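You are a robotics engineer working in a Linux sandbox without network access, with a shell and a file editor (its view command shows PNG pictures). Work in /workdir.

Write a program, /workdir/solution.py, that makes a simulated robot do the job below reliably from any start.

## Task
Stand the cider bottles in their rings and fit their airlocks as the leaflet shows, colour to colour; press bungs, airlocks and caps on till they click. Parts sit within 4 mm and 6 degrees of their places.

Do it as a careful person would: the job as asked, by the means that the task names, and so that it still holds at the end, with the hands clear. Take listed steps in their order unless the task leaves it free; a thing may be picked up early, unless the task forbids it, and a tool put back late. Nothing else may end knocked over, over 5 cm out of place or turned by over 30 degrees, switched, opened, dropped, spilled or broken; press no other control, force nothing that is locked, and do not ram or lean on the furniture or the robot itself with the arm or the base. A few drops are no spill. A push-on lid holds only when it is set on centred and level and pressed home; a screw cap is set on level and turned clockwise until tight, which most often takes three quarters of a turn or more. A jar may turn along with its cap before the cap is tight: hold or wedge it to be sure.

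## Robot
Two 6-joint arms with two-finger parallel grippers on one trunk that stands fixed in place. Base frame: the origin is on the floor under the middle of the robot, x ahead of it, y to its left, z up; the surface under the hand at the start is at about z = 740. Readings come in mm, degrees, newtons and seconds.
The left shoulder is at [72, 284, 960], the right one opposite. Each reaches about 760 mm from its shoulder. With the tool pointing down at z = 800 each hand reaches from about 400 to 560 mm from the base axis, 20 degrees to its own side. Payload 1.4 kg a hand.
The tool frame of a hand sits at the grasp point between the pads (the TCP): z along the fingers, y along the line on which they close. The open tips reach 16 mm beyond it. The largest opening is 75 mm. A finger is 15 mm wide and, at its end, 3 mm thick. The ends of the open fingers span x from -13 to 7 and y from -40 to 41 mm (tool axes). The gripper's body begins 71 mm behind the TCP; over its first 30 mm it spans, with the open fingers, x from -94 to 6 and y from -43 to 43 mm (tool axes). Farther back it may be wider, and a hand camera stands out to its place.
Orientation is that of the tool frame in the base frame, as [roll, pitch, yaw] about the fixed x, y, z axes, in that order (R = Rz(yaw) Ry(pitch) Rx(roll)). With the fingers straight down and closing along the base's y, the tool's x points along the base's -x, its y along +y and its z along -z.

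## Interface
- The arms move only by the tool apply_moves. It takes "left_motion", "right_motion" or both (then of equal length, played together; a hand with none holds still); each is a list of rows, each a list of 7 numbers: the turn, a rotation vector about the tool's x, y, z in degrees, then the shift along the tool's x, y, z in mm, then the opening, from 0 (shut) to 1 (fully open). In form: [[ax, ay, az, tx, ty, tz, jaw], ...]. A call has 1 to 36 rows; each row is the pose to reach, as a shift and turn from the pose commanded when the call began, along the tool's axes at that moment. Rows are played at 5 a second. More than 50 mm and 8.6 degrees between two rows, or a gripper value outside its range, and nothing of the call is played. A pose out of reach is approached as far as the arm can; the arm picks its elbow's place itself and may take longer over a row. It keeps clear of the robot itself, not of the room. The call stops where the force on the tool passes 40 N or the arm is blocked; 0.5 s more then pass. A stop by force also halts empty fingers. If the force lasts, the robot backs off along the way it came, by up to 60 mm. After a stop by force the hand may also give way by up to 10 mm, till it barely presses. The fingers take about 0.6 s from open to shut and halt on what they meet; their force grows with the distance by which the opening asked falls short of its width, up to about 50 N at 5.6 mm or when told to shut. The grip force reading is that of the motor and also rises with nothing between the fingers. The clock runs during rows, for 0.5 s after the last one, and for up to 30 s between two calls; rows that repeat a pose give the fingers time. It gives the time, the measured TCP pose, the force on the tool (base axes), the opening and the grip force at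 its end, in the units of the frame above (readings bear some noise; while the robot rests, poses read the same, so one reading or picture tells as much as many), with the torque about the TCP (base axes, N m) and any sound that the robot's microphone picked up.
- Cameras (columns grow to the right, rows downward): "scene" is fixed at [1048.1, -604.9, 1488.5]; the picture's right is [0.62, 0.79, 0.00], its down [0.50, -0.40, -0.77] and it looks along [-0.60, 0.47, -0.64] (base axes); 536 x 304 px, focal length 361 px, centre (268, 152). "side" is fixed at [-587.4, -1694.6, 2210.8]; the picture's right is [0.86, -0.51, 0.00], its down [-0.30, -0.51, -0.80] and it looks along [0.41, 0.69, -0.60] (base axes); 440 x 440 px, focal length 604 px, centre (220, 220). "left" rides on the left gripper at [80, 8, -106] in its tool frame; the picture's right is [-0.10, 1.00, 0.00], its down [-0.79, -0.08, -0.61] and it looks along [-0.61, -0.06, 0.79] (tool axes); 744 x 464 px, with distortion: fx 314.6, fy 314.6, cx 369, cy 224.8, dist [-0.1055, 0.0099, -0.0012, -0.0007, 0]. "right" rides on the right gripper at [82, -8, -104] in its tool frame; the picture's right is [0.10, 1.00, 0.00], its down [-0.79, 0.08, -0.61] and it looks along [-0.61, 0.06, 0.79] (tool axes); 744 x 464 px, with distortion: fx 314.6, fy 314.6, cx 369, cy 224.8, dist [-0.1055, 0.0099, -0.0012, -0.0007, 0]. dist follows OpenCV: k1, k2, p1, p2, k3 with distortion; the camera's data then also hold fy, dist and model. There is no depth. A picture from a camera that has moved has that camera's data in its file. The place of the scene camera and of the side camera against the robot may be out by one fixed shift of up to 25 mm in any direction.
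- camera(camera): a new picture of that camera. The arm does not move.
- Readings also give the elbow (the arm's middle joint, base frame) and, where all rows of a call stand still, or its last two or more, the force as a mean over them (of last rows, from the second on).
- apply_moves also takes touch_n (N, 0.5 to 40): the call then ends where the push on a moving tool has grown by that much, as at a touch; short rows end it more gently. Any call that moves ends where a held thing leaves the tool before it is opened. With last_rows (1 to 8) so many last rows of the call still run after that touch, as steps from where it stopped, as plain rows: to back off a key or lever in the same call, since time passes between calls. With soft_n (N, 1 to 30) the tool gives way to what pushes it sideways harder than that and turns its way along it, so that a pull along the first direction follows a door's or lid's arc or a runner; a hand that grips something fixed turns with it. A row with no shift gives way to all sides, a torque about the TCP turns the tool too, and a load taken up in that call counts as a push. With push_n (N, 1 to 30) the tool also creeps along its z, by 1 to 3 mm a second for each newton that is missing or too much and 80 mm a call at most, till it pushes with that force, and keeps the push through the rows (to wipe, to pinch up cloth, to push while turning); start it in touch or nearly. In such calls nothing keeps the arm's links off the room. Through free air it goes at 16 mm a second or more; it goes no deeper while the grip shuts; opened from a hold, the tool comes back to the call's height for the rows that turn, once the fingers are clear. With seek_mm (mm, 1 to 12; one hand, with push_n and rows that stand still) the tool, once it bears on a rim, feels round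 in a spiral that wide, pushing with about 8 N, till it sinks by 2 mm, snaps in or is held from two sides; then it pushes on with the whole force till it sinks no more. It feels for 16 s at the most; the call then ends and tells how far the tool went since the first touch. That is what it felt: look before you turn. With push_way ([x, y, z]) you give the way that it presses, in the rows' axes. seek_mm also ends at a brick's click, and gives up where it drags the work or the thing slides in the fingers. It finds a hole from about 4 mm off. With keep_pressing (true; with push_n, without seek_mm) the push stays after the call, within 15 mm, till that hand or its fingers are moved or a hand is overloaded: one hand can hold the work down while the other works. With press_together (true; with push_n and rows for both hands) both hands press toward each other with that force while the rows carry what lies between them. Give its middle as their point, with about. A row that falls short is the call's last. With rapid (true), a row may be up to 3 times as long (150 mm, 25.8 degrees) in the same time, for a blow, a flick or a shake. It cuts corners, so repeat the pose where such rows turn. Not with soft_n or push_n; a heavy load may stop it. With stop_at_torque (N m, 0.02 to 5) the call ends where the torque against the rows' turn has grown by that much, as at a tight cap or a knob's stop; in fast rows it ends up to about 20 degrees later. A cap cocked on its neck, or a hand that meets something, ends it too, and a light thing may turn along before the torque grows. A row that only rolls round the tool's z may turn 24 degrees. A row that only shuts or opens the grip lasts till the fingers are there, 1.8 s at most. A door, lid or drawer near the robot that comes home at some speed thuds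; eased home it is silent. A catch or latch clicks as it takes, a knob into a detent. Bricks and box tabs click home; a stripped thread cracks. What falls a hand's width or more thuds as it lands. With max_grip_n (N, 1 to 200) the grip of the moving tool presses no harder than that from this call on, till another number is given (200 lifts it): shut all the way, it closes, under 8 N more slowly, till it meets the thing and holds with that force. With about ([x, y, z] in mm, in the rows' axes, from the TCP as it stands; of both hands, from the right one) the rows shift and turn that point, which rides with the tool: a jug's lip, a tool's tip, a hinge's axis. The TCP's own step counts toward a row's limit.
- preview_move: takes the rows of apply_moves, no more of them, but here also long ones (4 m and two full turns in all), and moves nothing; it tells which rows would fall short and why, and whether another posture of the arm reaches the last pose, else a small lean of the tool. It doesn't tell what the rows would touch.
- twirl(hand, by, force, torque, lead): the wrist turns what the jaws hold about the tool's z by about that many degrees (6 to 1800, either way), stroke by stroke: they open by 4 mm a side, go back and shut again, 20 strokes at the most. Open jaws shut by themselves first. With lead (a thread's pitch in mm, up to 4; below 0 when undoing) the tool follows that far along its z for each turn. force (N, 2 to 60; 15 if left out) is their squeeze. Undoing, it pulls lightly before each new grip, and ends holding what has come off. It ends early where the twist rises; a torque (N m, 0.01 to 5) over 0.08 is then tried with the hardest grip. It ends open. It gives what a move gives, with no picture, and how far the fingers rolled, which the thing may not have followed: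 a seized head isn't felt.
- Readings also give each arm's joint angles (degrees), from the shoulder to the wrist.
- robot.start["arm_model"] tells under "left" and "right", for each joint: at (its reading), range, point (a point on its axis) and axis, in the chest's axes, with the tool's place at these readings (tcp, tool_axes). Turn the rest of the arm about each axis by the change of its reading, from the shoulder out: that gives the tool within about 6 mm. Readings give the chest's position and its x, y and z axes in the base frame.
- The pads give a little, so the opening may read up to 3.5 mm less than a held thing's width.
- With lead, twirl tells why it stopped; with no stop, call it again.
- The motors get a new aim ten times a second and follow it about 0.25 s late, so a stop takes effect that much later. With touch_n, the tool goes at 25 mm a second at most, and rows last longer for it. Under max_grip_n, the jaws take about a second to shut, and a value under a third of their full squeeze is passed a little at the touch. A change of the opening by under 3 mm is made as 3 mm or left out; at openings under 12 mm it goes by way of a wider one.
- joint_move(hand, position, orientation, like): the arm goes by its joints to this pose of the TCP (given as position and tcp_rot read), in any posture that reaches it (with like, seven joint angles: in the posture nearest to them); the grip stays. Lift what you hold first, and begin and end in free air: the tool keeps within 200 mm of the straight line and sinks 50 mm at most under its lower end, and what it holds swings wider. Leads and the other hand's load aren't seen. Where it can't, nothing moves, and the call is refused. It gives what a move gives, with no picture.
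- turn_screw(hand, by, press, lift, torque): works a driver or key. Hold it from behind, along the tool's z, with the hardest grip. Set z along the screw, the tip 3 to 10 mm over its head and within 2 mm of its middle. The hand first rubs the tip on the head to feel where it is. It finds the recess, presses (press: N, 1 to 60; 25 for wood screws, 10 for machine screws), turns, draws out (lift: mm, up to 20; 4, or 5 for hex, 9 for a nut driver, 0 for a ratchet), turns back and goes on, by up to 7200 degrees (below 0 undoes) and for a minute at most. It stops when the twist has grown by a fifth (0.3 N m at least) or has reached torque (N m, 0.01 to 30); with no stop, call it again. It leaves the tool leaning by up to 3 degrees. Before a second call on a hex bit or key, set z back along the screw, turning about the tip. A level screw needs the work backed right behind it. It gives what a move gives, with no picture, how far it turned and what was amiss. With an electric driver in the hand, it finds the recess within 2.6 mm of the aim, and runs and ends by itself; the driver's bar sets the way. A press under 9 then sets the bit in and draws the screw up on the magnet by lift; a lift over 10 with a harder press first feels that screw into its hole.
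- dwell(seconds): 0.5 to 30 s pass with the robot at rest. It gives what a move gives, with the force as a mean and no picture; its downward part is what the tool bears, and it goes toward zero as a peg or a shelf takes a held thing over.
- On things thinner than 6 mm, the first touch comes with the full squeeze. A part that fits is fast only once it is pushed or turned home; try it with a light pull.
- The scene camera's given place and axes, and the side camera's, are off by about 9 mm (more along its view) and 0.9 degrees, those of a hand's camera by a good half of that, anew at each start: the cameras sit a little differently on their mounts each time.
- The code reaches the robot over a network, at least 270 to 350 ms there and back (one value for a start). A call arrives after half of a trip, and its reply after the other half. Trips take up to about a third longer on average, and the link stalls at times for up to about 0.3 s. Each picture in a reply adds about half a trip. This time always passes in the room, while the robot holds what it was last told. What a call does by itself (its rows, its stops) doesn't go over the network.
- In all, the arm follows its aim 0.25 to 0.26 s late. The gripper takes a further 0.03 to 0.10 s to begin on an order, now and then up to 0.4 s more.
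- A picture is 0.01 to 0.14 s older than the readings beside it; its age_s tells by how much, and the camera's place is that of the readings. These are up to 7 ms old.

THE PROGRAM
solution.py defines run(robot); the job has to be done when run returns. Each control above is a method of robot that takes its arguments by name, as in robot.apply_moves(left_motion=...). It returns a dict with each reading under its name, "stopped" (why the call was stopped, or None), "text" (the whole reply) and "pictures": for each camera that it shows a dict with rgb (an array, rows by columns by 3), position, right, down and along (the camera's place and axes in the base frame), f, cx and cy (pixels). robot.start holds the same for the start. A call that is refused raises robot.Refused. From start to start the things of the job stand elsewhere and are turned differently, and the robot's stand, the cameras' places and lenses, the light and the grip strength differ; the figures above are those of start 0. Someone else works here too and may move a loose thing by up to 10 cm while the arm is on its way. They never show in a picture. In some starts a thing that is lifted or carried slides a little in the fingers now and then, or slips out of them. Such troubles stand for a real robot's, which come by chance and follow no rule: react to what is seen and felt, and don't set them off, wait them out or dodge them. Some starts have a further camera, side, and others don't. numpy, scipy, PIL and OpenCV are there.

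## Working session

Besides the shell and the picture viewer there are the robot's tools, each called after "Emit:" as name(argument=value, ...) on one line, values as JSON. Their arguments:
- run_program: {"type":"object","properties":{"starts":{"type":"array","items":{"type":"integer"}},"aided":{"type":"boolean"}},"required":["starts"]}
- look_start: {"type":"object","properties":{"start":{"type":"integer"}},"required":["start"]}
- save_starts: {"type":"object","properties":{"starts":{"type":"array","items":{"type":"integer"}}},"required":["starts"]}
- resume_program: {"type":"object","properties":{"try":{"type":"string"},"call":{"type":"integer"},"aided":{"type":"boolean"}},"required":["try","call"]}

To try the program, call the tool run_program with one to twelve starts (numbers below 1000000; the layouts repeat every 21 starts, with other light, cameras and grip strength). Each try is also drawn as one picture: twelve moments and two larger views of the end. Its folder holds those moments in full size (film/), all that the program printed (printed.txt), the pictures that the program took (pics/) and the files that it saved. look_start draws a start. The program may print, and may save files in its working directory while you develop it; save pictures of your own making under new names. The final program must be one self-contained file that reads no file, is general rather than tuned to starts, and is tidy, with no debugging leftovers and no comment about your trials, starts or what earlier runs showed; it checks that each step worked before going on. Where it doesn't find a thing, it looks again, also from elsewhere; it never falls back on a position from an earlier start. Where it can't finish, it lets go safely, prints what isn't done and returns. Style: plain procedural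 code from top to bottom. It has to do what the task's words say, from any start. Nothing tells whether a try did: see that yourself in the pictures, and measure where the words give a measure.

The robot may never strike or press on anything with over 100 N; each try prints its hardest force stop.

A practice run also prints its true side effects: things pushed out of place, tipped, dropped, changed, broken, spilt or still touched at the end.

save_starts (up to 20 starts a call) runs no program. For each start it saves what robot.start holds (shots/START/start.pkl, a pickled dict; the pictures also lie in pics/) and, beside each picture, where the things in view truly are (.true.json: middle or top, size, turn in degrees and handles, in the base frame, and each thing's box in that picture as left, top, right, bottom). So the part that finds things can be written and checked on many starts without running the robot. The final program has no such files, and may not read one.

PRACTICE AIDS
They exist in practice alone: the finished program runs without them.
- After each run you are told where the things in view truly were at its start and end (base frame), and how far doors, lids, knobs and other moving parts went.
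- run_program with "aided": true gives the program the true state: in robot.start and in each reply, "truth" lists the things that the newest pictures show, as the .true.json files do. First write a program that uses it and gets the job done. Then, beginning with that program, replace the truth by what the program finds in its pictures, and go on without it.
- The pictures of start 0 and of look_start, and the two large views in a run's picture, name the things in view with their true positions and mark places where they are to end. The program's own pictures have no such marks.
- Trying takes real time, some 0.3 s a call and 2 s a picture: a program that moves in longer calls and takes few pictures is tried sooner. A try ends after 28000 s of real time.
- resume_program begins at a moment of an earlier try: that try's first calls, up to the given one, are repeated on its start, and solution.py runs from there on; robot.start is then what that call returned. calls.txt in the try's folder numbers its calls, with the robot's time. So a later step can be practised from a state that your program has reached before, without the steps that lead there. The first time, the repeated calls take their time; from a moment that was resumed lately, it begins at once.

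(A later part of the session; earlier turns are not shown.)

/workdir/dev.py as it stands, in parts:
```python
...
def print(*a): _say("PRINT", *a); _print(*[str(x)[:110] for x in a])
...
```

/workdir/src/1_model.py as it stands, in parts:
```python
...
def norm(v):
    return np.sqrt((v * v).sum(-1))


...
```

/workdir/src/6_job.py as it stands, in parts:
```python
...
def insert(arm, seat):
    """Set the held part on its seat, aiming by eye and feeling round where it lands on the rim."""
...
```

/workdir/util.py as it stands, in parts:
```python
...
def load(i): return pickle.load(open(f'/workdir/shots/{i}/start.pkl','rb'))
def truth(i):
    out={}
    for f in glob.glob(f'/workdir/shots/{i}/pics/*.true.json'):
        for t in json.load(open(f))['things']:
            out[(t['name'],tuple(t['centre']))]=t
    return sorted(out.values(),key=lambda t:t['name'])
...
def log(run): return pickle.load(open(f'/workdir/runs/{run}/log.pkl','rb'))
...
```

View /workdir/view/top.png

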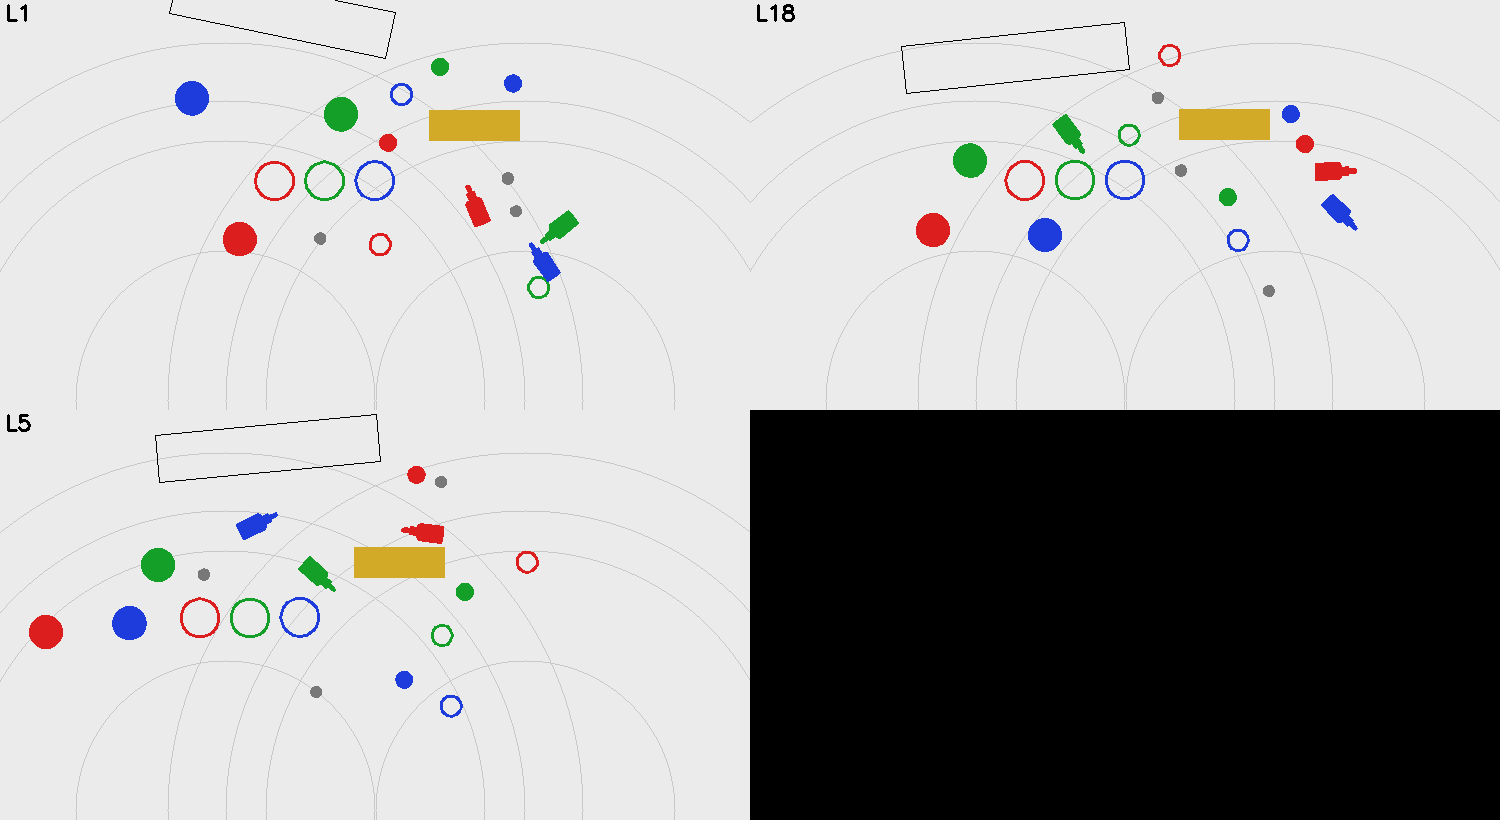

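```bash
cd /workdir && python - <<'EOF'
import glob,pickle,numpy as np
rows=[]
for d in sorted(glob.glob('runs/02[235]_*')):
    try: start,LOG=pickle.load(open(d+'/log.pkl','rb'))
    except Exception as e: continue
    for n,(kw,r) in enumerate(LOG,1):
        for h in('left','right'):
            if h+'_motion' in kw:
                q=r[h+'_joint angles']; f=np.array(r[h+'_contact_force'])
                rows.append((q[2],np.linalg.norm(f),bool(r['stopped'])))
                if r['stopped'] or q[2]<25: print(d[-12:],n,h,np.round(q),f,str(r['stopped'])[:70])
rows=np.array(rows)
for a,b in((0,24),(24,28),(28,32),(32,38),(38,50),(50,200)):
    m=(rows[:,0]>=a)&(rows[:,0]<b); print(a,b,m.sum(),np.percentile(rows[m,1],[50,90,100]).round() if m.any() else '',rows[m,2].sum())
EOF
python - <<'EOF'
import sys; sys.path.insert(0,'/workdir')
import util,numpy as np
out=[]
for i in range(21):
    for t in util.truth(i):
        c=np.array(t['centre']); r=min(np.hypot(c[0]-60,c[1]-s*300) for s in(1,-1))
        if r>640 and t['name'].split()[-1] in('bung','cap','float','airlock','bottle'): out.append((int(r),i,t['name'].split()[-1]))
print(sorted(out,reverse=True))
EOF
```

```text
/022_start21 2 left [-34. -14.   0.  90.  76.  91.   0.] [-0.4 -1.9 -1.7] None
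/022_start21 4 right [-35. -14.   0.  90.  76.  90.   0.] [-0.2  0.1  0.1] None
/022_start21 5 left [-44.  -2.   0.  92.  79.  91.   1.] [-0.6 -0.2 -1.8] None
/022_start21 7 left [ 0. -2.  0. 91. 79. 90.  0.] [ 1.2 -1.   1.7] None
/022_start21 9 left [44.  2.  0. 88. 78. 90. -0.] [-0.8  2.5 -1.6] None
/022_start21 11 left [40. 21.  0. 62. 70. 90.  0.] [ 3.2 -1.9  1.9] None
/022_start21 13 left [10. 21.  0. 62. 70. 90.  0.] [-3.2  0.5 -2.2] None
/022_start21 15 left [-22.  18.   0.  66.  71.  90.   0.] [2.8 0.9 2.1] None
/022_start21 17 left [ -6.  14.   0.  75.  72.  66. -52.] [-2.1 -0.1 -1.6] None
/022_start21 19 left [ 25.  14.   0.  75.  72. 114.  51.] [-1.4  0.6 -0.4] None
/022_start21 21 left [-34. -14.   0.  90.  76.  91.   0.] [ 0.4  0.6 -0.1] None
/022_start21 22 right [-45.  -2.   0.  91.  79.  90.   0.] [ 0.1  1.4 -0.3] None
/022_start21 24 right [-0. -2.  0. 91. 79. 90. -0.] [-1.2  0.6 -2.2] None
/022_start21 26 right [44.  1.  0. 88. 78. 89. -0.] [-0.7 -1.  -0.4] None
/022_start21 28 right [39. 21.  0. 62. 70. 89. -0.] [-1.3 -1.1 -1.4] None
/022_start21 30 right [10. 21.  0. 62. 70. 90.  0.] [3.1 0.6 2.8] None
/022_start21 32 right [-22.  18.   0.  65.  71.  90.   0.] [-1.6  1.2 -1.6] None
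/022_start21 34 right [ -6.  14.   0.  76.  72.  66. -51.] [ 0.  -0.3 -1.5] None
/022_start21 36 right [ 25.  14.   0.  76.  71. 114.  51.] [-2.  -0.4 -0.6] None
/022_start21 38 right [24. 43.  0. 69. 26. 88.  0.] [-4.5 -2.3 -1. ] None
/022_start21 40 right [24. 55.  0. 53. 30. 88.  0.] [-3.1 -1.2  0.4] None
/022_start21 42 right [24. 63.  0. 40. 35. 88.  0.] [-5.7 -2.3 -1.2] None
/022_start21 43 right [24. 64.  0. 38. 36. 88.  0.] [-6.  -3.2  0.7] None
/022_start21 44 right [24. 64.  0. 38. 37. 88.  0.] [-2.6 -1.3 -0.7] None
/022_start21 45 right [24. 64.  0. 38. 36. 88.  0.] [1.5 0.5 0.4] None
/022_start21 46 right [24. 63.  0. 40. 35. 88.  0.] [2.1 0.6 0. ] None
/022_start21 47 right [24. 62.  0. 40. 34. 88.  0.] [2.2 1.  1.7] None
/022_start21 48 right [24. 65.  0. 28. 45. 88.  0.] [-2.4 -1.3 -5.4] None
/022_start21 50 right [24. 44.  0. 56. 39. 88.  0.] [ 2.9  1.3 -4.2] None
/022_start21 51 right [ 28.  18.   0. 104.  16.  87.   0.] [ 1.3  1.5 -4.5] None
/022_start21 53 right [29. 24.  0. 95. 19. 87.  0.] [-3.2 -1.8 -5.3] None
/022_start21 54 right [29. 24.  0. 94. 18. 87.  0.] [-1.1 -1.2 -3.6] None
/022_start21 55 right [29. 24.  0. 94. 19. 87.  0.] [-1.5 -0.9 -5.5] None
/022_start21 57 right [28. 25.  0. 95. 17. 87.  0.] [ 0.4  0.5 -5.2] None
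/022_start21 58 right [28. 26.  0. 95. 17. 87.  0.] [ 0.9  1.  -4.4] None
/022_start21 59 right [29. 26.  0. 95. 17. 87.  0.] [ 1.   0.7 -4.1] None
/022_start21 60 right [29. 26.  0. 95. 17. 87.  0.] [ 0.9  0.8 -4.9] None
/022_start21 61 right [29. 27.  0. 99. 11. 87.  0.] [-1.2 -0.3  2. ] None
/022_start21 63 right [29. 27.  0. 98. 11. 87.  0.] [-0.5 -0.3  2.3] None
/022_start21 64 right [29. 27.  0. 98. 11. 87.  0.] [-0.9 -0.2  0. ] None
/022_start21 65 right [ 29.  21.   0. 104.  11.  87.   0.] [ 3.2  1.2 -0.1] None
/022_start21 67 right [ 29.  11.   0. 117.   9.  87.   0.] [ 2.5  0.  -0.2] None
/022_start21 68 right [-35. -14.   0.  91.  76.  89.   0.] [-0.7  0.  -1.2] None
/022_start21 69 left [20. 30.  0. 92. 11. 92. -0.] [-2.6  1.4  0.2] None
/022_start21 71 left [20. 40.  0. 80. 13. 92.  0.] [-2.3  1.1 -0.3] None
/022_start21 73 left [20. 45.  0. 74. 14. 92.  0.] [-4.5  1.   0.8] None
/022_start21 74 left [20. 46.  0. 72. 15. 92.  0.] [-2.5  1.4  0.8] None
/022_start21 75 left [20. 46.  0. 72. 15. 92.  0.] [-1.8  0.1  0.7] None
/022_start21 76 left [20. 45.  0. 73. 14. 92.  0.] [ 1.8 -0.9  2.2] None
/022_start21 77 left [20. 44.  0. 68. 22. 92.  0.] [ 1.5  0.2 -5.4] None
/022_start21 79 left [ 32.   1.   0. 103.  30.  92.   0.] [ 1.1 -1.2 -3.8] None
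/022_start21 80 left [60. 32.  0. 81. 19. 92.  1.] [-1.7  2.2 -5.1] None
/022_start21 81 left [ 49.  46.   0.  60.  28. 100.   9.] [-2.   2.4 -5.2] None
/022_start21 83 left [ 48.  56.   0.  40.  37. 100.   8.] [-5.1  5.2 -6.5] None
/022_start21 85 left [ 48.  56.   0.  43.  35. 100.   8.] [-0.4  0.7 -5.4] None
/022_start21 86 left [ 48.  56.   0.  43.  34. 100.   8.] [ 0.1  0.4 -4.5] None
/022_start21 87 left [ 49.  55.   0.  44.  34. 100.   8.] [ 2.6 -3.  -4. ] None
/022_start21 88 left [ 48.  55.   0.  45.  33. 100.   8.] [ 4.1 -3.  -4.5] None
/022_start21 89 left [ 48.  55.   0.  44.  33. 100.   8.] [-1.9  0.9 -5.8] None
/022_start21 90 left [ 48.  55.   0.  50.  27. 100.   8.] [-2.   1.9 -0.6] None
/022_start21 92 left [ 48.  55.   0.  50.  28. 100.   8.] [ 1.6 -1.5  0.2] None
/022_start21 93 left [ 48.  55.   0.  50.  28. 100.   8.] [ 1.3 -2.5  0.2] None
/022_start21 94 left [ 49.  47.   0.  62.  24. 100.   8.] [ 2.7 -2.6  0.4] None
/022_start21 96 left [ 49.  33.   0.  75.  26. 100.   8.] [ 2.4 -2.1  0.6] None
/022_start21 97 left [ 27. -14.   0. 116.  62. 101.  35.] [-0.2 -1.4  0.6] None
/022_start21 98 left [ 27. -13.   0. 127.  51. 101.  35.] [-0.5  0.7  1.9] None
/022_start21 100 left [ 24.  -6.   0. 129.  41. 101.  32.] [-1.9  1.  -0.4] None
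/022_start21 102 left [ 21.  -2.   0. 130.  36. 100.  30.] [-0.6  0.1  0.5] None
/022_start21 103 left [ 22.  -2.   0. 129.  36. 100.  30.] [-1.   0.4 -0.4] None
/022_start21 104 left [ 22.  -2.   0. 129.  36. 100.  30.] [ 0.3 -0.4 -0.6] None
/022_start21 105 left [ 22.  -4.   0. 123.  45. 100.  30.] [ 0.3  0.  -6.5] None
/022_start21 107 left [31. 29.  0. 67. 66. 92.  0.] [-3.4  2.6 -5.9] None
/022_start21 108 left [31. 43.  0. 56. 63. 92.  0.] [-3.   1.8 -5.5] None
/022_start21 110 left [31. 56.  0. 33. 73. 92.  0.] [-3.7  1.9 -4.6] None
/022_start21 111 left [31. 56.  0. 33. 74. 92.  0.] [ 1.6  0.3 -5. ] None
/022_start21 113 left [31. 53.  0. 40. 69. 92. -0.] [-4.7  3.  -5.9] None
/022_start21 114 left [31. 53.  0. 39. 69. 92.  0.] [ 3.7 -2.2 -2.9] None
/022_start21 115 left [31. 52.  0. 43. 66. 92.  0.] [ 6.9 -3.8 -2.9] None
/022_start21 116 left [31. 52.  0. 41. 67. 92. -0.] [-2.6  2.9 -5.2] None
/022_start21 117 left [31. 52.  0. 41. 68. 92. -0.] [-1.8  1.8 -6. ] None
/022_start21 118 left [31. 51.  0. 49. 61. 92. -0.] [2.  0.  5.7] None
/022_start21 120 left [31. 51.  0. 49. 61. 92. -0.] [ 1.9 -1.5  3.4] None
/022_start21 121 left [31. 51.  0. 50. 61. 92. -0.] [ 1.8 -0.8  0.7] None
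/022_start21 122 left [31. 45.  0. 55. 62. 92.  0.] [ 2.2 -1.7  0.4] None
/022_start21 124 left [31. 31.  0. 78. 53. 92.  0.] [ 0.  -1.   0.4] None
/022_start21 125 left [-34. -16.   0.  91.  74.  92.  -1.] [-1.2 -1.4 -1.9] None
/022_start21 126 right [-16.  46.   0.  73.  45.  88.  -0.] [-1.6 -0.1 -0.3] None
/022_start21 128 right [-16.  51.   0.  73.  39.  88.  -0.] [-4.5  1.4  0.2] None
/022_start21 130 right [-16.  54.   0.  73.  37.  88.  -0.] [-0.4 -0.4  0. ] None
/022_start21 131 right [-16.  54.   0.  74.  37.  88.  -0.] [ 0.2 -0.7  0.7] None
/022_start21 132 right [-16.  54.   0.  74.  36.  88.  -0.] [-0.3 -0.7  0. ] None
/022_start21 133 right [-16.  51.   0.  71.  42.  88.  -0.] [ 1.   0.7 -0.8] None
/022_start21 135 right [ 6. 31.  0. 72. 61. 88. -0.] [-1.5  0.3 -1. ] None
/022_start21 136 right [18. 31.  0. 71. 62. 88. -0.] [-2.1 -0.4 -0.5] None
/022_start21 138 right [18. 40.  0. 57. 67. 88. -0.] [-3.1 -1.1 -0.8] None
/022_start21 140 right [18. 39.  0. 61. 64. 89. -0.] [ 1.7  0.1 -0.5] None
/022_start21 141 right [18. 39.  0. 61. 64. 89. -0.] [ 0.4 -0.3 -0.2] None
/022_start21 142 right [18. 39.  0. 60. 64. 88.  0.] [-2.4 -0.6 -1.2] None
/022_start21 143 right [18. 39.  0. 61. 64. 88.  0.] [-0.8 -0.3 -0.5] None
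/022_start21 144 right [18. 39.  0. 61. 64. 88.  0.] [-0.4  0.  -0.7] None
/022_start21 145 right [18. 39.  0. 65. 60. 88.  0.] [2.4 0.7 6.4] None
/022_start21 147 right [18. 39.  0. 65. 60. 88.  0.] [ 0.7 -0.2  0.6] None
/022_start21 148 right [18. 38.  0. 60. 66. 88.  0.] [-0.3  0.1 -1.5] None
/022_start21 149 right [18. 41.  0. 54. 69. 88. -0.] [1.1 0.5 0.3] None
/022_start21 151 right [18. 39.  0. 61. 63. 88. -0.] [4.1 0.9 0.9] None
/022_start21 152 right [18. 39.  0. 61. 63. 88. -0.] [-3.4 -0.7 -0.8] None
/022_start21 153 right [18. 38.  0. 62. 62. 88. -0.] [-2.1 -0.3 -0.4] None
/022_start21 154 right [18. 39.  0. 61. 63. 88. -0.] [-2.5 -0.8 -1.1] None
/022_start21 155 right [18. 39.  0. 60. 64. 88. -0.] [-2.9  0.2 -0.4] None
/022_start21 156 right [18. 40.  0. 59. 65. 88. -0.] [-1.   0.1  0.3] None
/022_start21 157 right [18. 40.  0. 59. 65. 88. -0.] [2.2 1.5 4.8] None
/022_start21 158 right [18. 41.  0. 58. 66. 88. -0.] [-2.4 -0.6  3.3] None
/022_start21 159 right [18. 40.  0. 59. 65. 88. -0.] [ 1.4 -0.2  9.2] None
/022_start21 160 right [18. 41.  0. 59. 65. 88. -0.] [-2.9 -1.2  9.7] None
/022_start21 161 right [18. 41.  0. 59. 65. 88. -0.] [ 0.2  0.3 14.7] None
/022_start21 162 right [18. 40.  0. 60. 64. 88. -0.] [ 0.1 -0.1 15.4] None
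/022_start21 163 right [18. 41.  0. 59. 65. 88. -0.] [-0.5  0.2 -0.7] None
/022_start21 164 right [18. 41.  0. 54. 69. 88. -0.] [-3.1 -0.5 -1.7] None
/022_start21 165 right [ 6. 29.  0. 62. 74. 89.  0.] [3.8 0.  0.8] None
/022_start21 166 right [-37.   7.   0. 133.  16.  89.   0.] [ 2.8 -1.   0.7] None
/022_start21 168 right [-37.  16.   0. 135.   6.  89.   0.] [0.1 0.6 0.2] None
/022_start21 170 right [-37.  21.   0. 135.   1.  89.   0.] [-0.5  0.4  1.5] None
/022_start21 171 right [-37.  21.   0. 135.   1.  89.   0.] [-0.7 -0.4 -0.2] None
/022_start21 172 right [-37.  15.   0. 133.   9.  89.   0.] [ 0.3 -1.3 -0.3] None
/022_start21 174 right [ 17.   8.   0. 104.  44.  88.   0.] [-1.6 -0.5 -0.4] None
/022_start21 175 right [29. 32.  0. 71. 52. 88.  0.] [-4.4 -1.8 -1.8] None
/022_start21 177 right [29. 40.  0. 58. 57. 88.  0.] [-2.7 -1.1 -1.1] None
/022_start21 178 right [29. 40.  0. 59. 57. 88.  0.] [0.2 0.1 0.5] None
/022_start21 179 right [29. 40.  0. 58. 57. 88.  0.] [-1.4 -1.7 -1.3] None
/022_start21 181 right [29. 40.  0. 61. 55. 88.  0.] [3.7 1.8 2.1] None
/022_start21 182 right [29. 40.  0. 61. 54. 88. -0.] [1.2 0.7 0.5] None
/022_start21 183 right [29. 39.  0. 61. 54. 88. -0.] [-5.3 -2.6 -0.8] None
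/022_start21 184 right [29. 39.  0. 61. 54. 88. -0.] [0.3 0.1 0.2] None
/022_start21 185 right [29. 40.  0. 61. 54. 88.  0.] [-1.4 -1.7 -0.3] None
/022_start21 186 right [29. 40.  0. 65. 50. 88.  0.] [1.2 1.2 3. ] None
/022_start21 188 right [29. 40.  0. 65. 50. 88.  0.] [0.6 0.2 1. ] None
/022_start21 189 right [29. 38.  0. 62. 55. 88.  0.] [4.6 2.8 0.7] None
/022_start21 190 right [29. 49.  0. 41. 70. 88.  0.] [-2.9 -2.4 -1.2] None
/022_start21 192 right [29. 43.  0. 54. 60. 88.  0.] [2.  1.1 0.6] None
/022_start21 193 right [29. 43.  0. 55. 59. 88. -0.] [-3.7 -1.9 -1.8] None
/022_start21 194 right [29. 43.  0. 55. 60. 88. -0.] [-2.  -1.6 -0.6] None
/022_start21 195 right [29. 43.  0. 55. 60. 88. -0.] [-3.1 -1.  -0.7] None
/022_start21 196 right [29. 43.  0. 54. 60. 88. -0.] [-3.9 -2.4 -1.1] None
/022_start21 197 right [29. 48.  0. 47. 65. 88. -0.] [-5.4 -3.2  1.6] None
/022_start21 198 right [29. 48.  0. 47. 66. 88. -0.] [-4.  -2.5  5.1] None
/022_start21 199 right [29. 48.  0. 47. 65. 88. -0.] [0.2 0.2 9.7] None
/022_start21 200 right [29. 47.  0. 48. 65. 88. -0.] [ 1.   0.6 12.3] None
/022_start21 201 right [29. 48.  0. 47. 66. 88. -0.] [ 0.6  0.3 12.9] None
/022_start21 202 right [29. 48.  0. 48. 65. 88. -0.] [-2.4 -1.1 14.2] None
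/022_start21 203 right [29. 48.  0. 46. 66. 88. -0.] [3.5 1.8 4.8] None
/022_start21 204 right [29. 50.  0. 39. 71. 88. -0.] [-4.7 -3.3 -1.4] None
/022_start21 205 right [17. 33.  0. 57. 68. 88. -0.] [ 0.4 -0.7 -0.5] None
/022_start21 206 right [-22.  -5.   0. 146.  41.  56. -92.] [ 0.1  0.1 -1.2] None
/022_start21 208 right [-18.   3.   0. 152.  25.  56. -88.] [-0.2  0.2  1. ] None
/022_start21 210 right [-16.   8.   0. 154.  17.  56. -85.] [-1.4  0.4  1. ] None
/022_start21 211 right [-16.   9.   0. 154.  17.  56. -85.] [0.  0.5 0.9] None
/022_start21 212 right [-16.   9.   0. 154.  17.  56. -85.] [ 0.7 -0.3  0.2] None
/022_start21 213 right [-16.   0.   0. 150.  29.  56. -86.] [ 0.1 -0.5 -1. ] None
/022_start21 215 right [37. 12.  0. 91. 44. 87. -0.] [-1.4 -2.4 -2.4] None
/022_start21 216 right [37. 38.  0. 64. 44. 87.  0.] [-3.7 -2.6 -2.4] None
/022_start21 218 right [37. 47.  0. 50. 50. 87.  0.] [4.5 3.1 1.3] None
/022_start21 219 right [37. 47.  0. 49. 51. 87.  0.] [-2.5 -1.3 -1.8] None
/022_start21 220 right [37. 47.  0. 49. 51. 87.  0.] [ 1.6  2.1 -1. ] None
/022_start21 222 right [37. 47.  0. 51. 49. 87.  0.] [0.6 0.4 1. ] None
/022_start21 223 right [37. 47.  0. 52. 48. 87.  0.] [ 2.5  1.5 -0.7] None
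/022_start21 224 right [38. 46.  0. 53. 48. 87.  0.] [2.7 1.8 0.8] None
/022_start21 225 right [37. 46.  0. 53. 48. 87.  0.] [ 2.5  1.7 -0.2] None
/022_start21 226 right [37. 46.  0. 53. 48. 86.  0.] [-0.6 -1.  -0.6] None
/022_start21 227 right [37. 46.  0. 57. 44. 87.  0.] [1.9 0.9 3.4] None
/022_start21 229 right [37. 46.  0. 57. 44. 87.  0.] [-1.2 -1.5 -1.2] None
/022_start21 230 right [37. 44.  0. 54. 48. 86.  0.] [ 0.5 -0.5 -1.3] None
/022_start21 231 right [25. 31.  0. 64. 51. 86. -0.] [2.8 0.9 1.9] None
/022_start21 232 right [-35. -14.   0.  90.  76.  89.   0.] [ 0.8 -1.2  0.7] None
/022_start21 233 left [19. 31.  0. 60. 65. 92. -0.] [-2.6  0.6 -1.3] None
/022_start21 234 left [31. 47.  0. 43. 67. 92. -0.] [-3.1  1.9 -1.4] None
/022_start21 236 left [31. 45.  0. 51. 61. 92. -0.] [-2.5  1.5 -0.3] None
/022_start21 237 left [31. 44.  0. 52. 60. 91. -0.] [ 2.4 -1.3  0.8] None
/022_start21 238 left [31. 44.  0. 52. 60. 91. -0.] [0.1 0.2 0.6] None
/022_start21 239 left [31. 44.  0. 53. 59. 92.  0.] [ 1.9 -0.6  1.3] None
/022_start21 240 left [31. 45.  0. 51. 61. 91.  0.] [-2.1  2.3 -1.1] None
/022_start21 241 left [31. 46.  0. 50. 62. 92.  0.] [-2.7  2.5  0. ] None
/022_start21 242 left [31. 45.  0. 50. 61. 92.  0.] [ 2.6 -1.7  7.8] None
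/022_start21 243 left [31. 46.  0. 50. 62. 92.  0.] [ 1.6 -0.6  8.5] None
/022_start21 244 left [31. 46.  0. 50. 61. 92.  0.] [ 1.2 -0.1 11.1] None
/022_start21 245 left [31. 46.  0. 50. 61. 92.  0.] [-2.7  1.4 11.9] None
/022_start21 246 left [31. 46.  0. 50. 62. 92.  0.] [-2.2  2.3 14. ] None
/022_start21 247 left [31. 46.  0. 49. 62. 92.  0.] [-0.2  0.5 16.6] None
/022_start21 248 left [31. 46.  0. 49. 62. 92.  0.] [-5.1  2.7  0. ] None
/022_start21 249 left [31. 46.  0. 44. 66. 92.  0.] [-2.8  1.5 -1. ] None
/022_start21 250 left [-34. -15.   0.  90.  74.  92.  -1.] [ 0.4 -0.3 -1.8] None
/022_start21 251 right [ 11.  66.   0.  38.  61.  69. -50.] [3.6 0.4 0.2] None
/022_start21 253 right [ 12.  70.   0.  40.  55.  69. -49.] [-5.9 -1.8 -0.5] None
/022_start21 255 right [ 13.  72.   0.  40.  52.  69. -49.] [-0.9 -1.  -0.1] None
/022_start21 256 right [ 13.  72.   0.  39.  53.  70. -49.] [-0.4  0.6  0.8] None
/022_start21 257 right [ 13.  73.   0.  37.  54.  70. -49.] [-2.7 -0.4 -0.1] None
/022_start21 258 right [ 13.  72.   0.  32.  61.  70. -49.] [-1.6  0.3 -0.9] None
/022_start21 260 right [  1.  50.   0.  50.  65.  70. -49.] [-1.3 -0.6 -0.2] None
/022_start21 261 right [ -51.   35.    0.  105.   48.   64. -106.] [ 0.2 -0.9  0.4] None
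< truncated lines 199-5752 >
....9  0.   1.6] None
025_start137 429 right [ 15.  16.   0. 127. -38.  85.   4.] [-0.6 -0.1  1.3] None
025_start137 430 right [ 15.  10.   0. 129. -35.  85.   4.] [1.6 0.4 0.3] None
025_start137 431 right [ 15.  -2.   0. 109.  28.  85.   2.] [-0.8 -0.1 -1.1] None
025_start137 432 right [16. 43.  0. 40. 69. 86.  3.] [-4.9 -0.7 -2.4] None
025_start137 434 right [15. 39.  0. 57. 56. 86.  3.] [2.1 0.9 0.3] None
025_start137 435 right [16. 38.  0. 58. 54. 86.  3.] [4.6 1.2 1.2] None
025_start137 436 right [16. 38.  0. 58. 55. 86.  3.] [ 0.1 -0.5 -0.4] None
025_start137 437 right [15. 38.  0. 58. 55. 86.  2.] [-4.2 -1.5 -0.8] None
025_start137 438 right [15. 39.  0. 58. 55. 86.  2.] [-2.2 -0.4 -0.3] None
025_start137 439 right [16. 38.  0. 58. 55. 86.  2.] [3.4 0.8 7.1] None
025_start137 440 right [16. 39.  0. 58. 55. 86.  2.] [-3.3 -1.1  6.2] None
025_start137 441 right [16. 38.  0. 59. 54. 86.  2.] [ 3.6  1.6 11.4] None
025_start137 442 right [16. 39.  0. 58. 55. 86.  2.] [ 1.7  0.3 12.8] None
025_start137 443 right [16. 39.  0. 58. 55. 86.  2.] [-3.2 -0.7 14.2] None
025_start137 444 right [16. 39.  0. 58. 55. 86.  2.] [ 0.2 -0.1 17.6] None
025_start137 445 right [16. 39.  0. 58. 55. 86.  2.] [2.  0.2 2.9] None
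025_start137 446 right [16. 39.  0. 58. 55. 86.  2.] [-0.8 -0.2 -0.1] None
025_start137 447 right [16. 42.  0. 41. 68. 86.  2.] [-3.3 -0.8 -1.1] None
025_start137 448 right [15. 31.  0. 48. 72. 86.  2.] [2.2 0.8 0.2] None
025_start137 449 right [-16.  18.   0. 131. -11. 116.  32.] [ 1.1 -0.3 -0.7] None
025_start137 451 right [-18.  27.   0. 129. -20. 115.  31.] [-0.4  1.3  0.7] None
025_start137 453 right [-19.  32.   0. 128. -23. 114.  30.] [-1.   0.9  1. ] None
025_start137 454 right [-18.  32.   0. 128. -24. 114.  30.] [-0.6 -0.3  0. ] None
025_start137 455 right [-18.  32.   0. 128. -25. 114.  30.] [-0.2 -0.3  1.8] None
025_start137 456 right [-18.  26.   0. 127. -17. 114.  30.] [ 0.7 -0.4 -0.8] None
025_start137 458 right [ -6.   8.   0. 136.  -8. 115.  30.] [ 2.3  0.  -1.2] None
025_start137 459 right [ 21.  -5.   0. 105.  35.  84.   2.] [ 0.1  0.1 -0.7] None
025_start137 460 right [34. 27.  0. 71. 27. 85.  3.] [3.1 1.  1.1] None
025_start137 462 right [34. 36.  0. 57. 34. 85.  3.] [-3.8 -1.8 -1.7] None
025_start137 464 right [34. 37.  0. 58. 33. 85.  3.] [1.1 0.6 0. ] None
025_start137 465 right [34. 36.  0. 59. 32. 85.  3.] [1.8 0.9 1.1] None
025_start137 466 right [34. 36.  0. 59. 32. 85.  3.] [-0.7 -0.4 -0.9] None
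025_start137 467 right [34. 36.  0. 61. 30. 85.  3.] [2.8 2.4 1.3] None
025_start137 468 right [34. 36.  0. 65. 26. 85.  3.] [0.5 1.9 1.5] None
025_start137 470 right [34. 36.  0. 65. 26. 85.  3.] [-0.9 -1.  -0.4] None
025_start137 471 right [34. 33.  0. 64. 30. 85.  3.] [0.8 1.2 0.5] None
025_start137 473 right [33.  7.  0. 99. 22. 85.  3.] [1.4 1.4 0.8] None
025_start137 474 right [  2. -12.   0. 153.   6.  67. -24.] [2.5 0.9 0.5] None
025_start137 476 right [  4.   1.   0. 156. -10.  68. -22.] [-0.4 -0.1  1.7] None
025_start137 478 right [  6.   9.   0. 156. -18.  68. -21.] [-1.1 -0.4  1.1] None
025_start137 479 right [  6.   9.   0. 156. -19.  68. -21.] [0.  0.2 0.9] None
025_start137 480 right [  5.   9.   0. 156. -20.  68. -21.] [-2.1  0.1  2. ] None
025_start137 481 right [  6.   9.   0. 156. -20.  68. -20.] [ 0.2 -0.5  0.4] None
025_start137 482 right [  5.   9.   0. 156. -20.  68. -20.] [ 0.8 -0.6  0.9] None
025_start137 483 right [  5.  -0.   0. 153.  -7.  68. -21.] [ 0.4  0.3 -0.9] None
025_start137 485 right [25. 16.  0. 78. 46. 85.  2.] [-2.1 -0.9 -1.1] None
025_start137 486 right [25. 29.  0. 59. 52. 86.  3.] [0.5 0.1 0.7] None
025_start137 488 right [25. 38.  0. 46. 56. 86.  3.] [-3.  -1.7 -1. ] None
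025_start137 490 right [25. 37.  0. 51. 53. 86.  3.] [2.6 1.  0.6] None
025_start137 491 right [25. 37.  0. 51. 52. 86.  3.] [3.8 1.  1.6] None
025_start137 492 right [25. 36.  0. 54. 50. 86.  3.] [-1.9 -0.5  0.6] None
025_start137 493 right [25. 35.  0. 59. 46. 86.  3.] [ 2.4 -0.3  0.1] None
025_start137 495 right [25. 35.  0. 60. 46. 86.  3.] [2.4 0.3 0.3] None
025_start137 496 right [25. 34.  0. 55. 51. 86.  3.] [1.3 0.7 0.1] None
025_start137 498 right [13. 25.  0. 56. 58. 85.  2.] [ 1.1  0.4 -0.4] None
025_start137 499 right [-18. -11.   0. 150.  12.  99.  24.] [ 0.6 -0.4 -0.4] None
025_start137 501 right [-19.   1.   0. 152.  -3.  99.  24.] [-0.3  1.2  1. ] None
025_start137 503 right [-20.   8.   0. 153. -11.  98.  23.] [-0.9  0.6  0.5] None
025_start137 504 right [-20.   8.   0. 153. -11.  98.  23.] [-1.1  1.   1.5] None
025_start137 505 right [-20.   8.   0. 152. -11.  98.  23.] [ 0.2  0.1 -0.3] None
025_start137 506 right [-20.  -0.   0. 150.   1.  98.  23.] [ 0.6  0.7 -1.1] None
025_start137 508 right [ 3. 15.  0. 76. 55. 86.  3.] [-1.5 -0.2 -0.8] None
025_start137 509 right [15. 27.  0. 59. 60. 86.  3.] [4.2 0.1 0.8] None
025_start137 511 right [15. 37.  0. 45. 65. 86.  3.] [-2.  -0.8 -1.8] None
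025_start137 513 right [15. 36.  0. 49. 62. 86.  3.] [5.  1.9 2.3] None
025_start137 514 right [15. 36.  0. 49. 62. 86.  3.] [-0.3 -0.7  0.1] None
025_start137 515 right [15. 35.  0. 53. 60. 86.  3.] [5.6 1.3 2.2] None
025_start137 516 right [15. 34.  0. 58. 55. 86.  3.] [2.8 0.9 0.8] None
025_start137 518 right [15. 34.  0. 58. 55. 86.  2.] [ 1.2 -0.1  0.9] None
025_start137 519 right [15. 33.  0. 52. 62. 86.  2.] [-1.8 -1.7 -2.2] None
025_start137 521 right [ 3. 24.  0. 60. 51. 85.  3.] [4.4 0.5 2.5] None
025_start137 522 right [-6. 42.  0. 62. 40. 79. -6.] [-0.3  0.1 -0.3] None
025_start137 523 right [ 6. 60.  0. 55. 30. 79. -7.] [-2.5  0.5  1.3] None
025_start137 525 right [ 7. 67.  0. 51. 27. 79. -6.] [-2.5 -0.4  0.7] None
025_start137 527 right [ 7. 71.  0. 47. 26. 79. -6.] [-3.2 -0.8  1.1] None
025_start137 528 right [ 7. 71.  0. 47. 26. 79. -6.] [-1.1 -0.5  0.7] None
025_start137 529 right [ 7. 72.  0. 46. 26. 79. -6.] [-3.1 -0.8 -0.5] None
025_start137 530 right [ 7. 72.  0. 46. 26. 79. -6.] [-6.2  0.3  1.5] None
025_start137 531 right [ 7. 72.  0. 46. 26. 79. -6.] [-2.6 -0.7  0.1] None
025_start137 532 right [ 7. 69.  0. 44. 32. 79. -6.] [-4.5 -0.8 -0.8] None
025_start137 534 right [-5. 30.  0. 91. 19. 80. -4.] [ 1.9 -0.1 -0.5] None
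025_start137 535 right [15. 11.  0. 89. 45. 85.  2.] [2.4 0.6 1.2] None
025_start137 536 right [15. 22.  0. 74. 48. 85.  3.] [-3.5 -1.8 -2.5] None
025_start137 538 right [15. 30.  0. 63. 51. 85.  3.] [-2.2 -1.  -2. ] None
025_start137 540 right [15. 30.  0. 66. 49. 85.  3.] [2.7 0.9 1. ] None
025_start137 541 right [15. 29.  0. 68. 46. 85.  3.] [1.2 0.5 3.4] None
025_start137 542 right [15. 30.  0. 64. 50. 85.  3.] [0.8 0.3 0.7] None
025_start137 544 right [15. 29.  0. 66. 48. 85.  3.] [2.2 1.7 0.7] None
025_start137 545 right [15. 29.  0. 66. 48. 85.  3.] [-1.7  0.4 -0.2] None
025_start137 546 right [15. 29.  0. 66. 48. 85.  3.] [0.6 0.2 1. ] None
025_start137 547 right [15. 29.  0. 69. 45. 85.  3.] [ 1.  -0.4  0.7] None
025_start137 548 right [15. 29.  0. 70. 44. 85.  3.] [1.6 0.8 2.7] None
025_start137 550 right [15. 29.  0. 70. 44. 85.  3.] [0.7 0.5 0.4] None
025_start137 551 right [15. 28.  0. 66. 50. 85.  3.] [ 0.  -0.1 -0.2] None
025_start137 552 right [15. 32.  0. 46. 64. 85.  3.] [1.2 0.6 1.4] None
025_start137 553 right [15. 40.  0. 42. 67. 86.  3.] [-4.1 -1.2 -3.1] None
025_start137 555 right [15. 38.  0. 49. 62. 84.  3.] [-4.4  0.  -3.2] None
025_start137 556 right [15. 37.  0. 52. 60. 86.  3.] [1.8 0.5 4.8] None
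025_start137 557 right [15. 37.  0. 51. 61. 86.  3.] [-3.3  0.   2.4] None
025_start137 558 right [15. 38.  0. 50. 62. 86.  3.] [-3.  -0.2  4.3] None
025_start137 559 right [16. 37.  0. 51. 61. 86.  3.] [-2.1 -0.8  8.1] None
025_start137 560 right [15. 37.  0. 52. 60. 86.  2.] [ 1.   0.1 13.1] None
025_start137 561 right [15. 37.  0. 52. 61. 86.  2.] [-2.2 -0.1 12.9] None
025_start137 562 right [16. 37.  0. 52. 61. 86.  2.] [-1.9 -1.5 15.2] None
025_start137 563 right [15. 37.  0. 53. 60. 86.  2.] [-1.8  0.  20.3] None
025_start137 564 right [15. 37.  0. 52. 61. 86.  3.] [-3.8 -1.7 21.1] None
025_start137 565 right [16. 38.  0. 53. 61. 86.  3.] [-3.4 -1.3 23. ] None
025_start137 566 right [15. 37.  0. 51. 61. 86.  3.] [2.1 0.  3.2] None
025_start137 567 right [15. 40.  0. 43. 67. 86.  3.] [-4.7 -1.5 -2.7] None
025_start137 568 right [ 4. 33.  0. 46. 61. 86.  3.] [ 0.6  0.3 -1.1] None
025_start137 569 right [-20.  24.   0.  92.  24.  86.   3.] [-2.7  1.2  0.4] None
025_start137 570 right [-32.  36.   0.  99.   9.  86.   3.] [-0.1  0.1  0.2] None
025_start137 572 right [-32.  43.   0.  96.   4.  86.   3.] [-1.6  0.4  1.2] None
025_start137 574 right [-32.  47.   0.  95.   2.  86.   3.] [-0.6  1.3  2.1] None
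025_start137 575 right [-32.  48.   0.  95.   1.  86.   4.] [-2.5  0.2  0.4] None
025_start137 576 right [-32.  48.   0.  95.   1.  86.   4.] [-2.2  0.6  0.4] None
025_start137 577 right [-32.  43.   0.  94.   6.  86.   4.] [ 1.5 -1.5 -0.8] None
025_start137 579 right [13. 25.  0. 58. 63. 86.  3.] [-1.3 -1.3 -1. ] None
025_start137 580 right [25. 34.  0. 55. 56. 86.  3.] [-1.1 -0.7 -1.1] None
025_start137 582 right [25. 42.  0. 42. 59. 86.  3.] [-3.7 -1.9 -2.2] None
025_start137 584 right [25. 40.  0. 48. 55. 85.  3.] [4.6 2.7 2.1] None
025_start137 585 right [25. 40.  0. 48. 55. 85.  3.] [-0.6 -0.4  0.5] None
025_start137 586 right [25. 40.  0. 48. 55. 86.  3.] [5.3 3.  1.6] None
025_start137 587 right [25. 40.  0. 48. 55. 86.  3.] [-2.4 -1.6 -1.4] None
025_start137 588 right [25. 39.  0. 52. 51. 86.  3.] [3.4 0.8 4.6] None
025_start137 589 right [25. 41.  0. 44. 57. 86.  3.] [-4.6 -1.9 -2.2] None
025_start137 591 right [25. 40.  0. 48. 54. 85.  3.] [-5.1 -1.9 -3.2] None
025_start137 592 right [25. 40.  0. 48. 55. 85.  3.] [3.9 2.2 1.4] None
025_start137 593 right [25. 39.  0. 52. 52. 86.  3.] [1.8 0.3 4. ] None
025_start137 594 right [25. 41.  0. 44. 58. 86.  3.] [-3.4 -1.3 -2.8] None
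025_start137 596 right [25. 40.  0. 49. 55. 86.  3.] [2.5 1.1 1.1] None
025_start137 597 right [25. 40.  0. 50. 54. 85.  3.] [1.9 1.9 0.9] None
025_start137 598 right [25. 39.  0. 52. 51. 85.  3.] [4.1 1.8 6.1] None
025_start137 599 right [25. 42.  0. 44. 58. 85.  3.] [-2.8 -1.4 -1.8] None
025_start137 601 right [25. 41.  0. 47. 55. 85.  3.] [ 1.1  1.4 -0.3] None
025_start137 602 right [25. 40.  0. 50. 53. 85.  3.] [ 2.7  1.6 -0.1] None
025_start137 603 right [25. 39.  0. 53. 51. 85.  3.] [2.4 0.9 2.9] None
025_start137 605 right [25. 39.  0. 54. 50. 85.  3.] [1.  1.2 1.4] None
025_start137 606 right [25. 39.  0. 47. 57. 85.  3.] [-1.1 -0.8 -1.2] None
025_start137 607 right [25. 42.  0. 41. 60. 86.  3.] [-4.4 -3.2 -1.8] None
025_start137 609 right [25. 41.  0. 47. 56. 86.  3.] [3.  1.5 0.6] None
025_start137 610 right [25. 40.  0. 49. 54. 86.  3.] [-1.2 -1.1  1.5] None
025_start137 611 right [25. 40.  0. 50. 54. 86.  3.] [1.6 0.6 5.6] None
025_start137 612 right [25. 40.  0. 49. 54. 86.  3.] [ 0.4 -0.2  8.3] None
025_start137 613 right [25. 40.  0. 50. 54. 86.  3.] [-2.  -1.4  9.4] None
025_start137 614 right [25. 40.  0. 50. 54. 86.  3.] [ 0.3  0.  13.1] None
025_start137 615 right [25. 40.  0. 49. 55. 86.  3.] [-2.1 -0.4 12.7] None
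025_start137 616 right [25. 40.  0. 49. 55. 86.  3.] [-1.4 -1.6 16.4] None
025_start137 617 right [25. 40.  0. 48. 54. 86.  3.] [-2.4 -1.9 -2.1] None
025_start137 618 right [25. 43.  0. 40. 61. 86.  3.] [-2.5  0.4 -2.2] None
025_start137 619 right [13. 33.  0. 45. 66. 86.  2.] [3.4 0.9 1.5] None
025_start137 620 right [-36. -11.   0.  88.  75.  86.   2.] [0.6 0.  1.5] None
025_start137 621 left [ 44.  18.   0. 115.   4.  90.  -2.] [-0.8  1.6  0.3] None
025_start137 622 left [55. 63.  0. 49. 24. 90. -2.] [-3.3  4.4 -0.5] None
025_start137 624 left [55. 71.  0. 42. 22. 90. -2.] [-1.8  2.8  0.4] None
025_start137 626 left [55. 77.  0. 35. 23. 90. -2.] [-3.   3.5  0.8] None
025_start137 627 left [55. 78.  0. 34. 24. 90. -2.] [-2.7  3.9  1.3] None
025_start137 628 left [55. 77.  0. 35. 24. 90. -2.] [-1.7  2.   0.8] None
025_start137 629 left [55. 76.  0. 30. 30. 90. -2.] [-0.4 -1.4 -0.2] None
025_start137 631 left [55. 35.  0. 81. 20. 90. -2.] [ 1.6 -2.5 -0.5] None
025_start137 632 left [41. 15.  0. 85. 38. 90. -2.] [-0.3  0.6 -0.8] None
025_start137 633 left [28. 26.  0. 69. 42. 90. -2.] [-2.4  1.2 -2.1] None
025_start137 635 left [28. 35.  0. 56. 47. 90. -2.] [ 2.2 -1.1  1.1] None
025_start137 637 left [28. 34.  0. 59. 44. 90. -3.] [-1.1 -0.1 -0.9] None
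025_start137 638 left [28. 34.  0. 60. 43. 90. -2.] [ 2.7 -0.6  1.3] None
025_start137 639 left [28. 33.  0. 63. 41. 90. -2.] [ 4.6 -1.9  1.7] None
025_start137 640 left [28. 33.  0. 64. 40. 90. -2.] [-0.4 -0.2  1.2] None
025_start137 642 left [28. 33.  0. 64. 40. 90. -2.] [-2.6  1.7 -0.1] None
025_start137 643 left [28. 31.  0. 60. 45. 90. -2.] [ 1.2 -0.3 -1.2] None
025_start137 644 left [28. 38.  0. 38. 61. 90. -2.] [-3.   1.9 -2.8] None
025_start137 645 left [28. 42.  0. 41. 58. 90. -2.] [-3.5  3.4 -1.4] None
025_start137 647 left [28. 39.  0. 49. 52. 90. -2.] [ 4.2 -1.8  1.6] None
025_start137 648 left [28. 39.  0. 49. 52. 90. -2.] [ 3.  -1.7  1.6] None
025_start137 649 left [28. 39.  0. 48. 52. 90. -2.] [-2.4  1.1 -0.6] None
025_start137 650 left [28. 40.  0. 48. 52. 90. -2.] [-4.   2.2 -3. ] None
025_start137 651 left [28. 40.  0. 48. 52. 90. -2.] [-4.4  2.7  1. ] None
025_start137 652 left [28. 39.  0. 49. 52. 90. -2.] [-4.6  3.3  4.9] None
025_start137 653 left [28. 40.  0. 49. 52. 90. -2.] [-3.   1.8  6.6] None
025_start137 654 left [28. 40.  0. 49. 52. 90. -2.] [-2.2  1.5  9.6] None
025_start137 655 left [28. 40.  0. 49. 53. 90. -2.] [-2.1  1.6 12.6] None
025_start137 656 left [28. 40.  0. 49. 53. 90. -2.] [ 0.2 -0.2 15.9] None
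025_start137 657 left [28. 40.  0. 50. 52. 90. -2.] [-2.1  0.7 17.9] None
025_start137 658 left [28. 40.  0. 49. 52. 90. -2.] [ 0.2  0.3 -0.1] None
025_start137 659 left [28. 41.  0. 42. 57. 90. -2.] [ 3.7 -2.9  1.7] None
025_start137 660 left [-36. -17.   0.  92.  75.  89.  -4.] [ 0.9 -0.6 -0.8] None
025_start137 661 right [-36. -11.   0.  88.  75.  86.   2.] [ 0.2  0.5 -1.2] None
0 24 5938 [ 2.  6. 27.] 6.0
24 28 0  0.0
28 32 0  0.0
32 38 0  0.0
38 50 0  0.0
50 200 0  0.0
[(719, 18, 'cap'), (711, 13, 'float'), (710, 4, 'cap'), (708, 5, 'bung'), (707, 19, 'airlock'), (705, 12, 'bung'), (702, 9, 'float'), (694, 11, 'bung'), (693, 6, 'float'), (692, 13, 'bottle'), (688, 1, 'bung'), (686, 20, 'float'), (681, 5, 'float'), (680, 17, 'bung'), (680, 14, 'bung'), (679, 0, 'float'), (677, 8, 'float'), (674, 12, 'float'), (672, 16, 'float'), (672, 12, 'airlock'), (670, 15, 'bung'), (670, 9, 'bung'), (667, 7, 'bung'), (667, 4, 'float'), (662, 15, 'float'), (662, 8, 'bung'), (659, 3, 'airlock'), (659, 1, 'cap'), (658, 2, 'float'), (656, 10, 'bung'), (656, 8, 'bung'), (655, 15, 'float'), (654, 19, 'bottle'), (653, 13, 'airlock'), (653, 3, 'bung'), (651, 14, 'airlock'), (650, 3, 'cap'), (649, 20, 'bung'), (649, 2, 'bottle'), (647, 18, 'float'), (642, 11, 'bottle')]
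```

```bash
cd /workdir && python - <<'EOF' | head -30
import glob,pickle,numpy as np
rows=[]
for d in sorted(glob.glob('runs/02[235]_*')):
    try: start,LOG=pickle.load(open(d+'/log.pkl','rb'))
    except Exception as e: continue
    for n,(kw,r) in enumerate(LOG,1):
        for h in('left','right'):
            if h+'_motion' in kw:
                q=r[h+'_joint angles']; f=np.array(r[h+'_contact_force'])
                rows.append((q[3],np.linalg.norm(f),bool(r['stopped'])))
                if r['stopped']: print(d[-12:],n,h,'elbow',q[3],f,str(r['stopped'])[:70])
rows=np.array(rows)
for a,b in((0,24),(24,28),(28,32),(32,38),(38,50),(50,200)):
    m=(rows[:,0]>=a)&(rows[:,0]<b); print(a,b,m.sum(),np.percentile(rows[m,1],[50,90,100]).round() if m.any() else '',rows[m,2].sum())
print(start['arm_model']['left'].keys() if isinstance(start['arm_model']['left'],dict) else '', str(start['arm_model']['left'])[:10], [j['range'] for j in start['arm_model']['left']['joints']])
EOF
```

```text
025_start131 146 right elbow 35.6 [-1.6 -1.  -0.4] stopped in row 7 (right hand): the held thing left the tool; the comma
025_start132 46 right elbow 26.1 [-0.9 -1.1 -2.2] stopped in row 2 (right hand): the force on the tool passed its limit 
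025_start132 54 right elbow 27.3 [-14.8  -6.9  -3.7] stopped in row 1 (right hand): the force on the tool passed its limit 
025_start133 251 right elbow 32.8 [-3.3 -0.9 -1.7] stopped in row 4 (right hand): the force on the tool passed its limit 
025_start133 274 left elbow 146.1 [-0.9 -1.   2.5] stopped in row 1 (left hand): the force on the tool passed its limit a
025_start135 466 right elbow 46.5 [-1.   0.3  1.2] stopped in row 1 (right hand): the arm was blocked (forearm on somethi
0 24 13 [4. 6. 7.] 0.0
24 28 32 [ 4.  6. 20.] 2.0
28 32 37 [4. 7. 9.] 0.0
32 38 102 [4. 6. 8.] 2.0
38 50 429 [ 4.  8. 21.] 1.0
50 200 5325 [ 2.  6. 27.] 1.0Traceback (most recent call last):
  File "<stdin>", line 15, in <module>
KeyError: 'joints'
```

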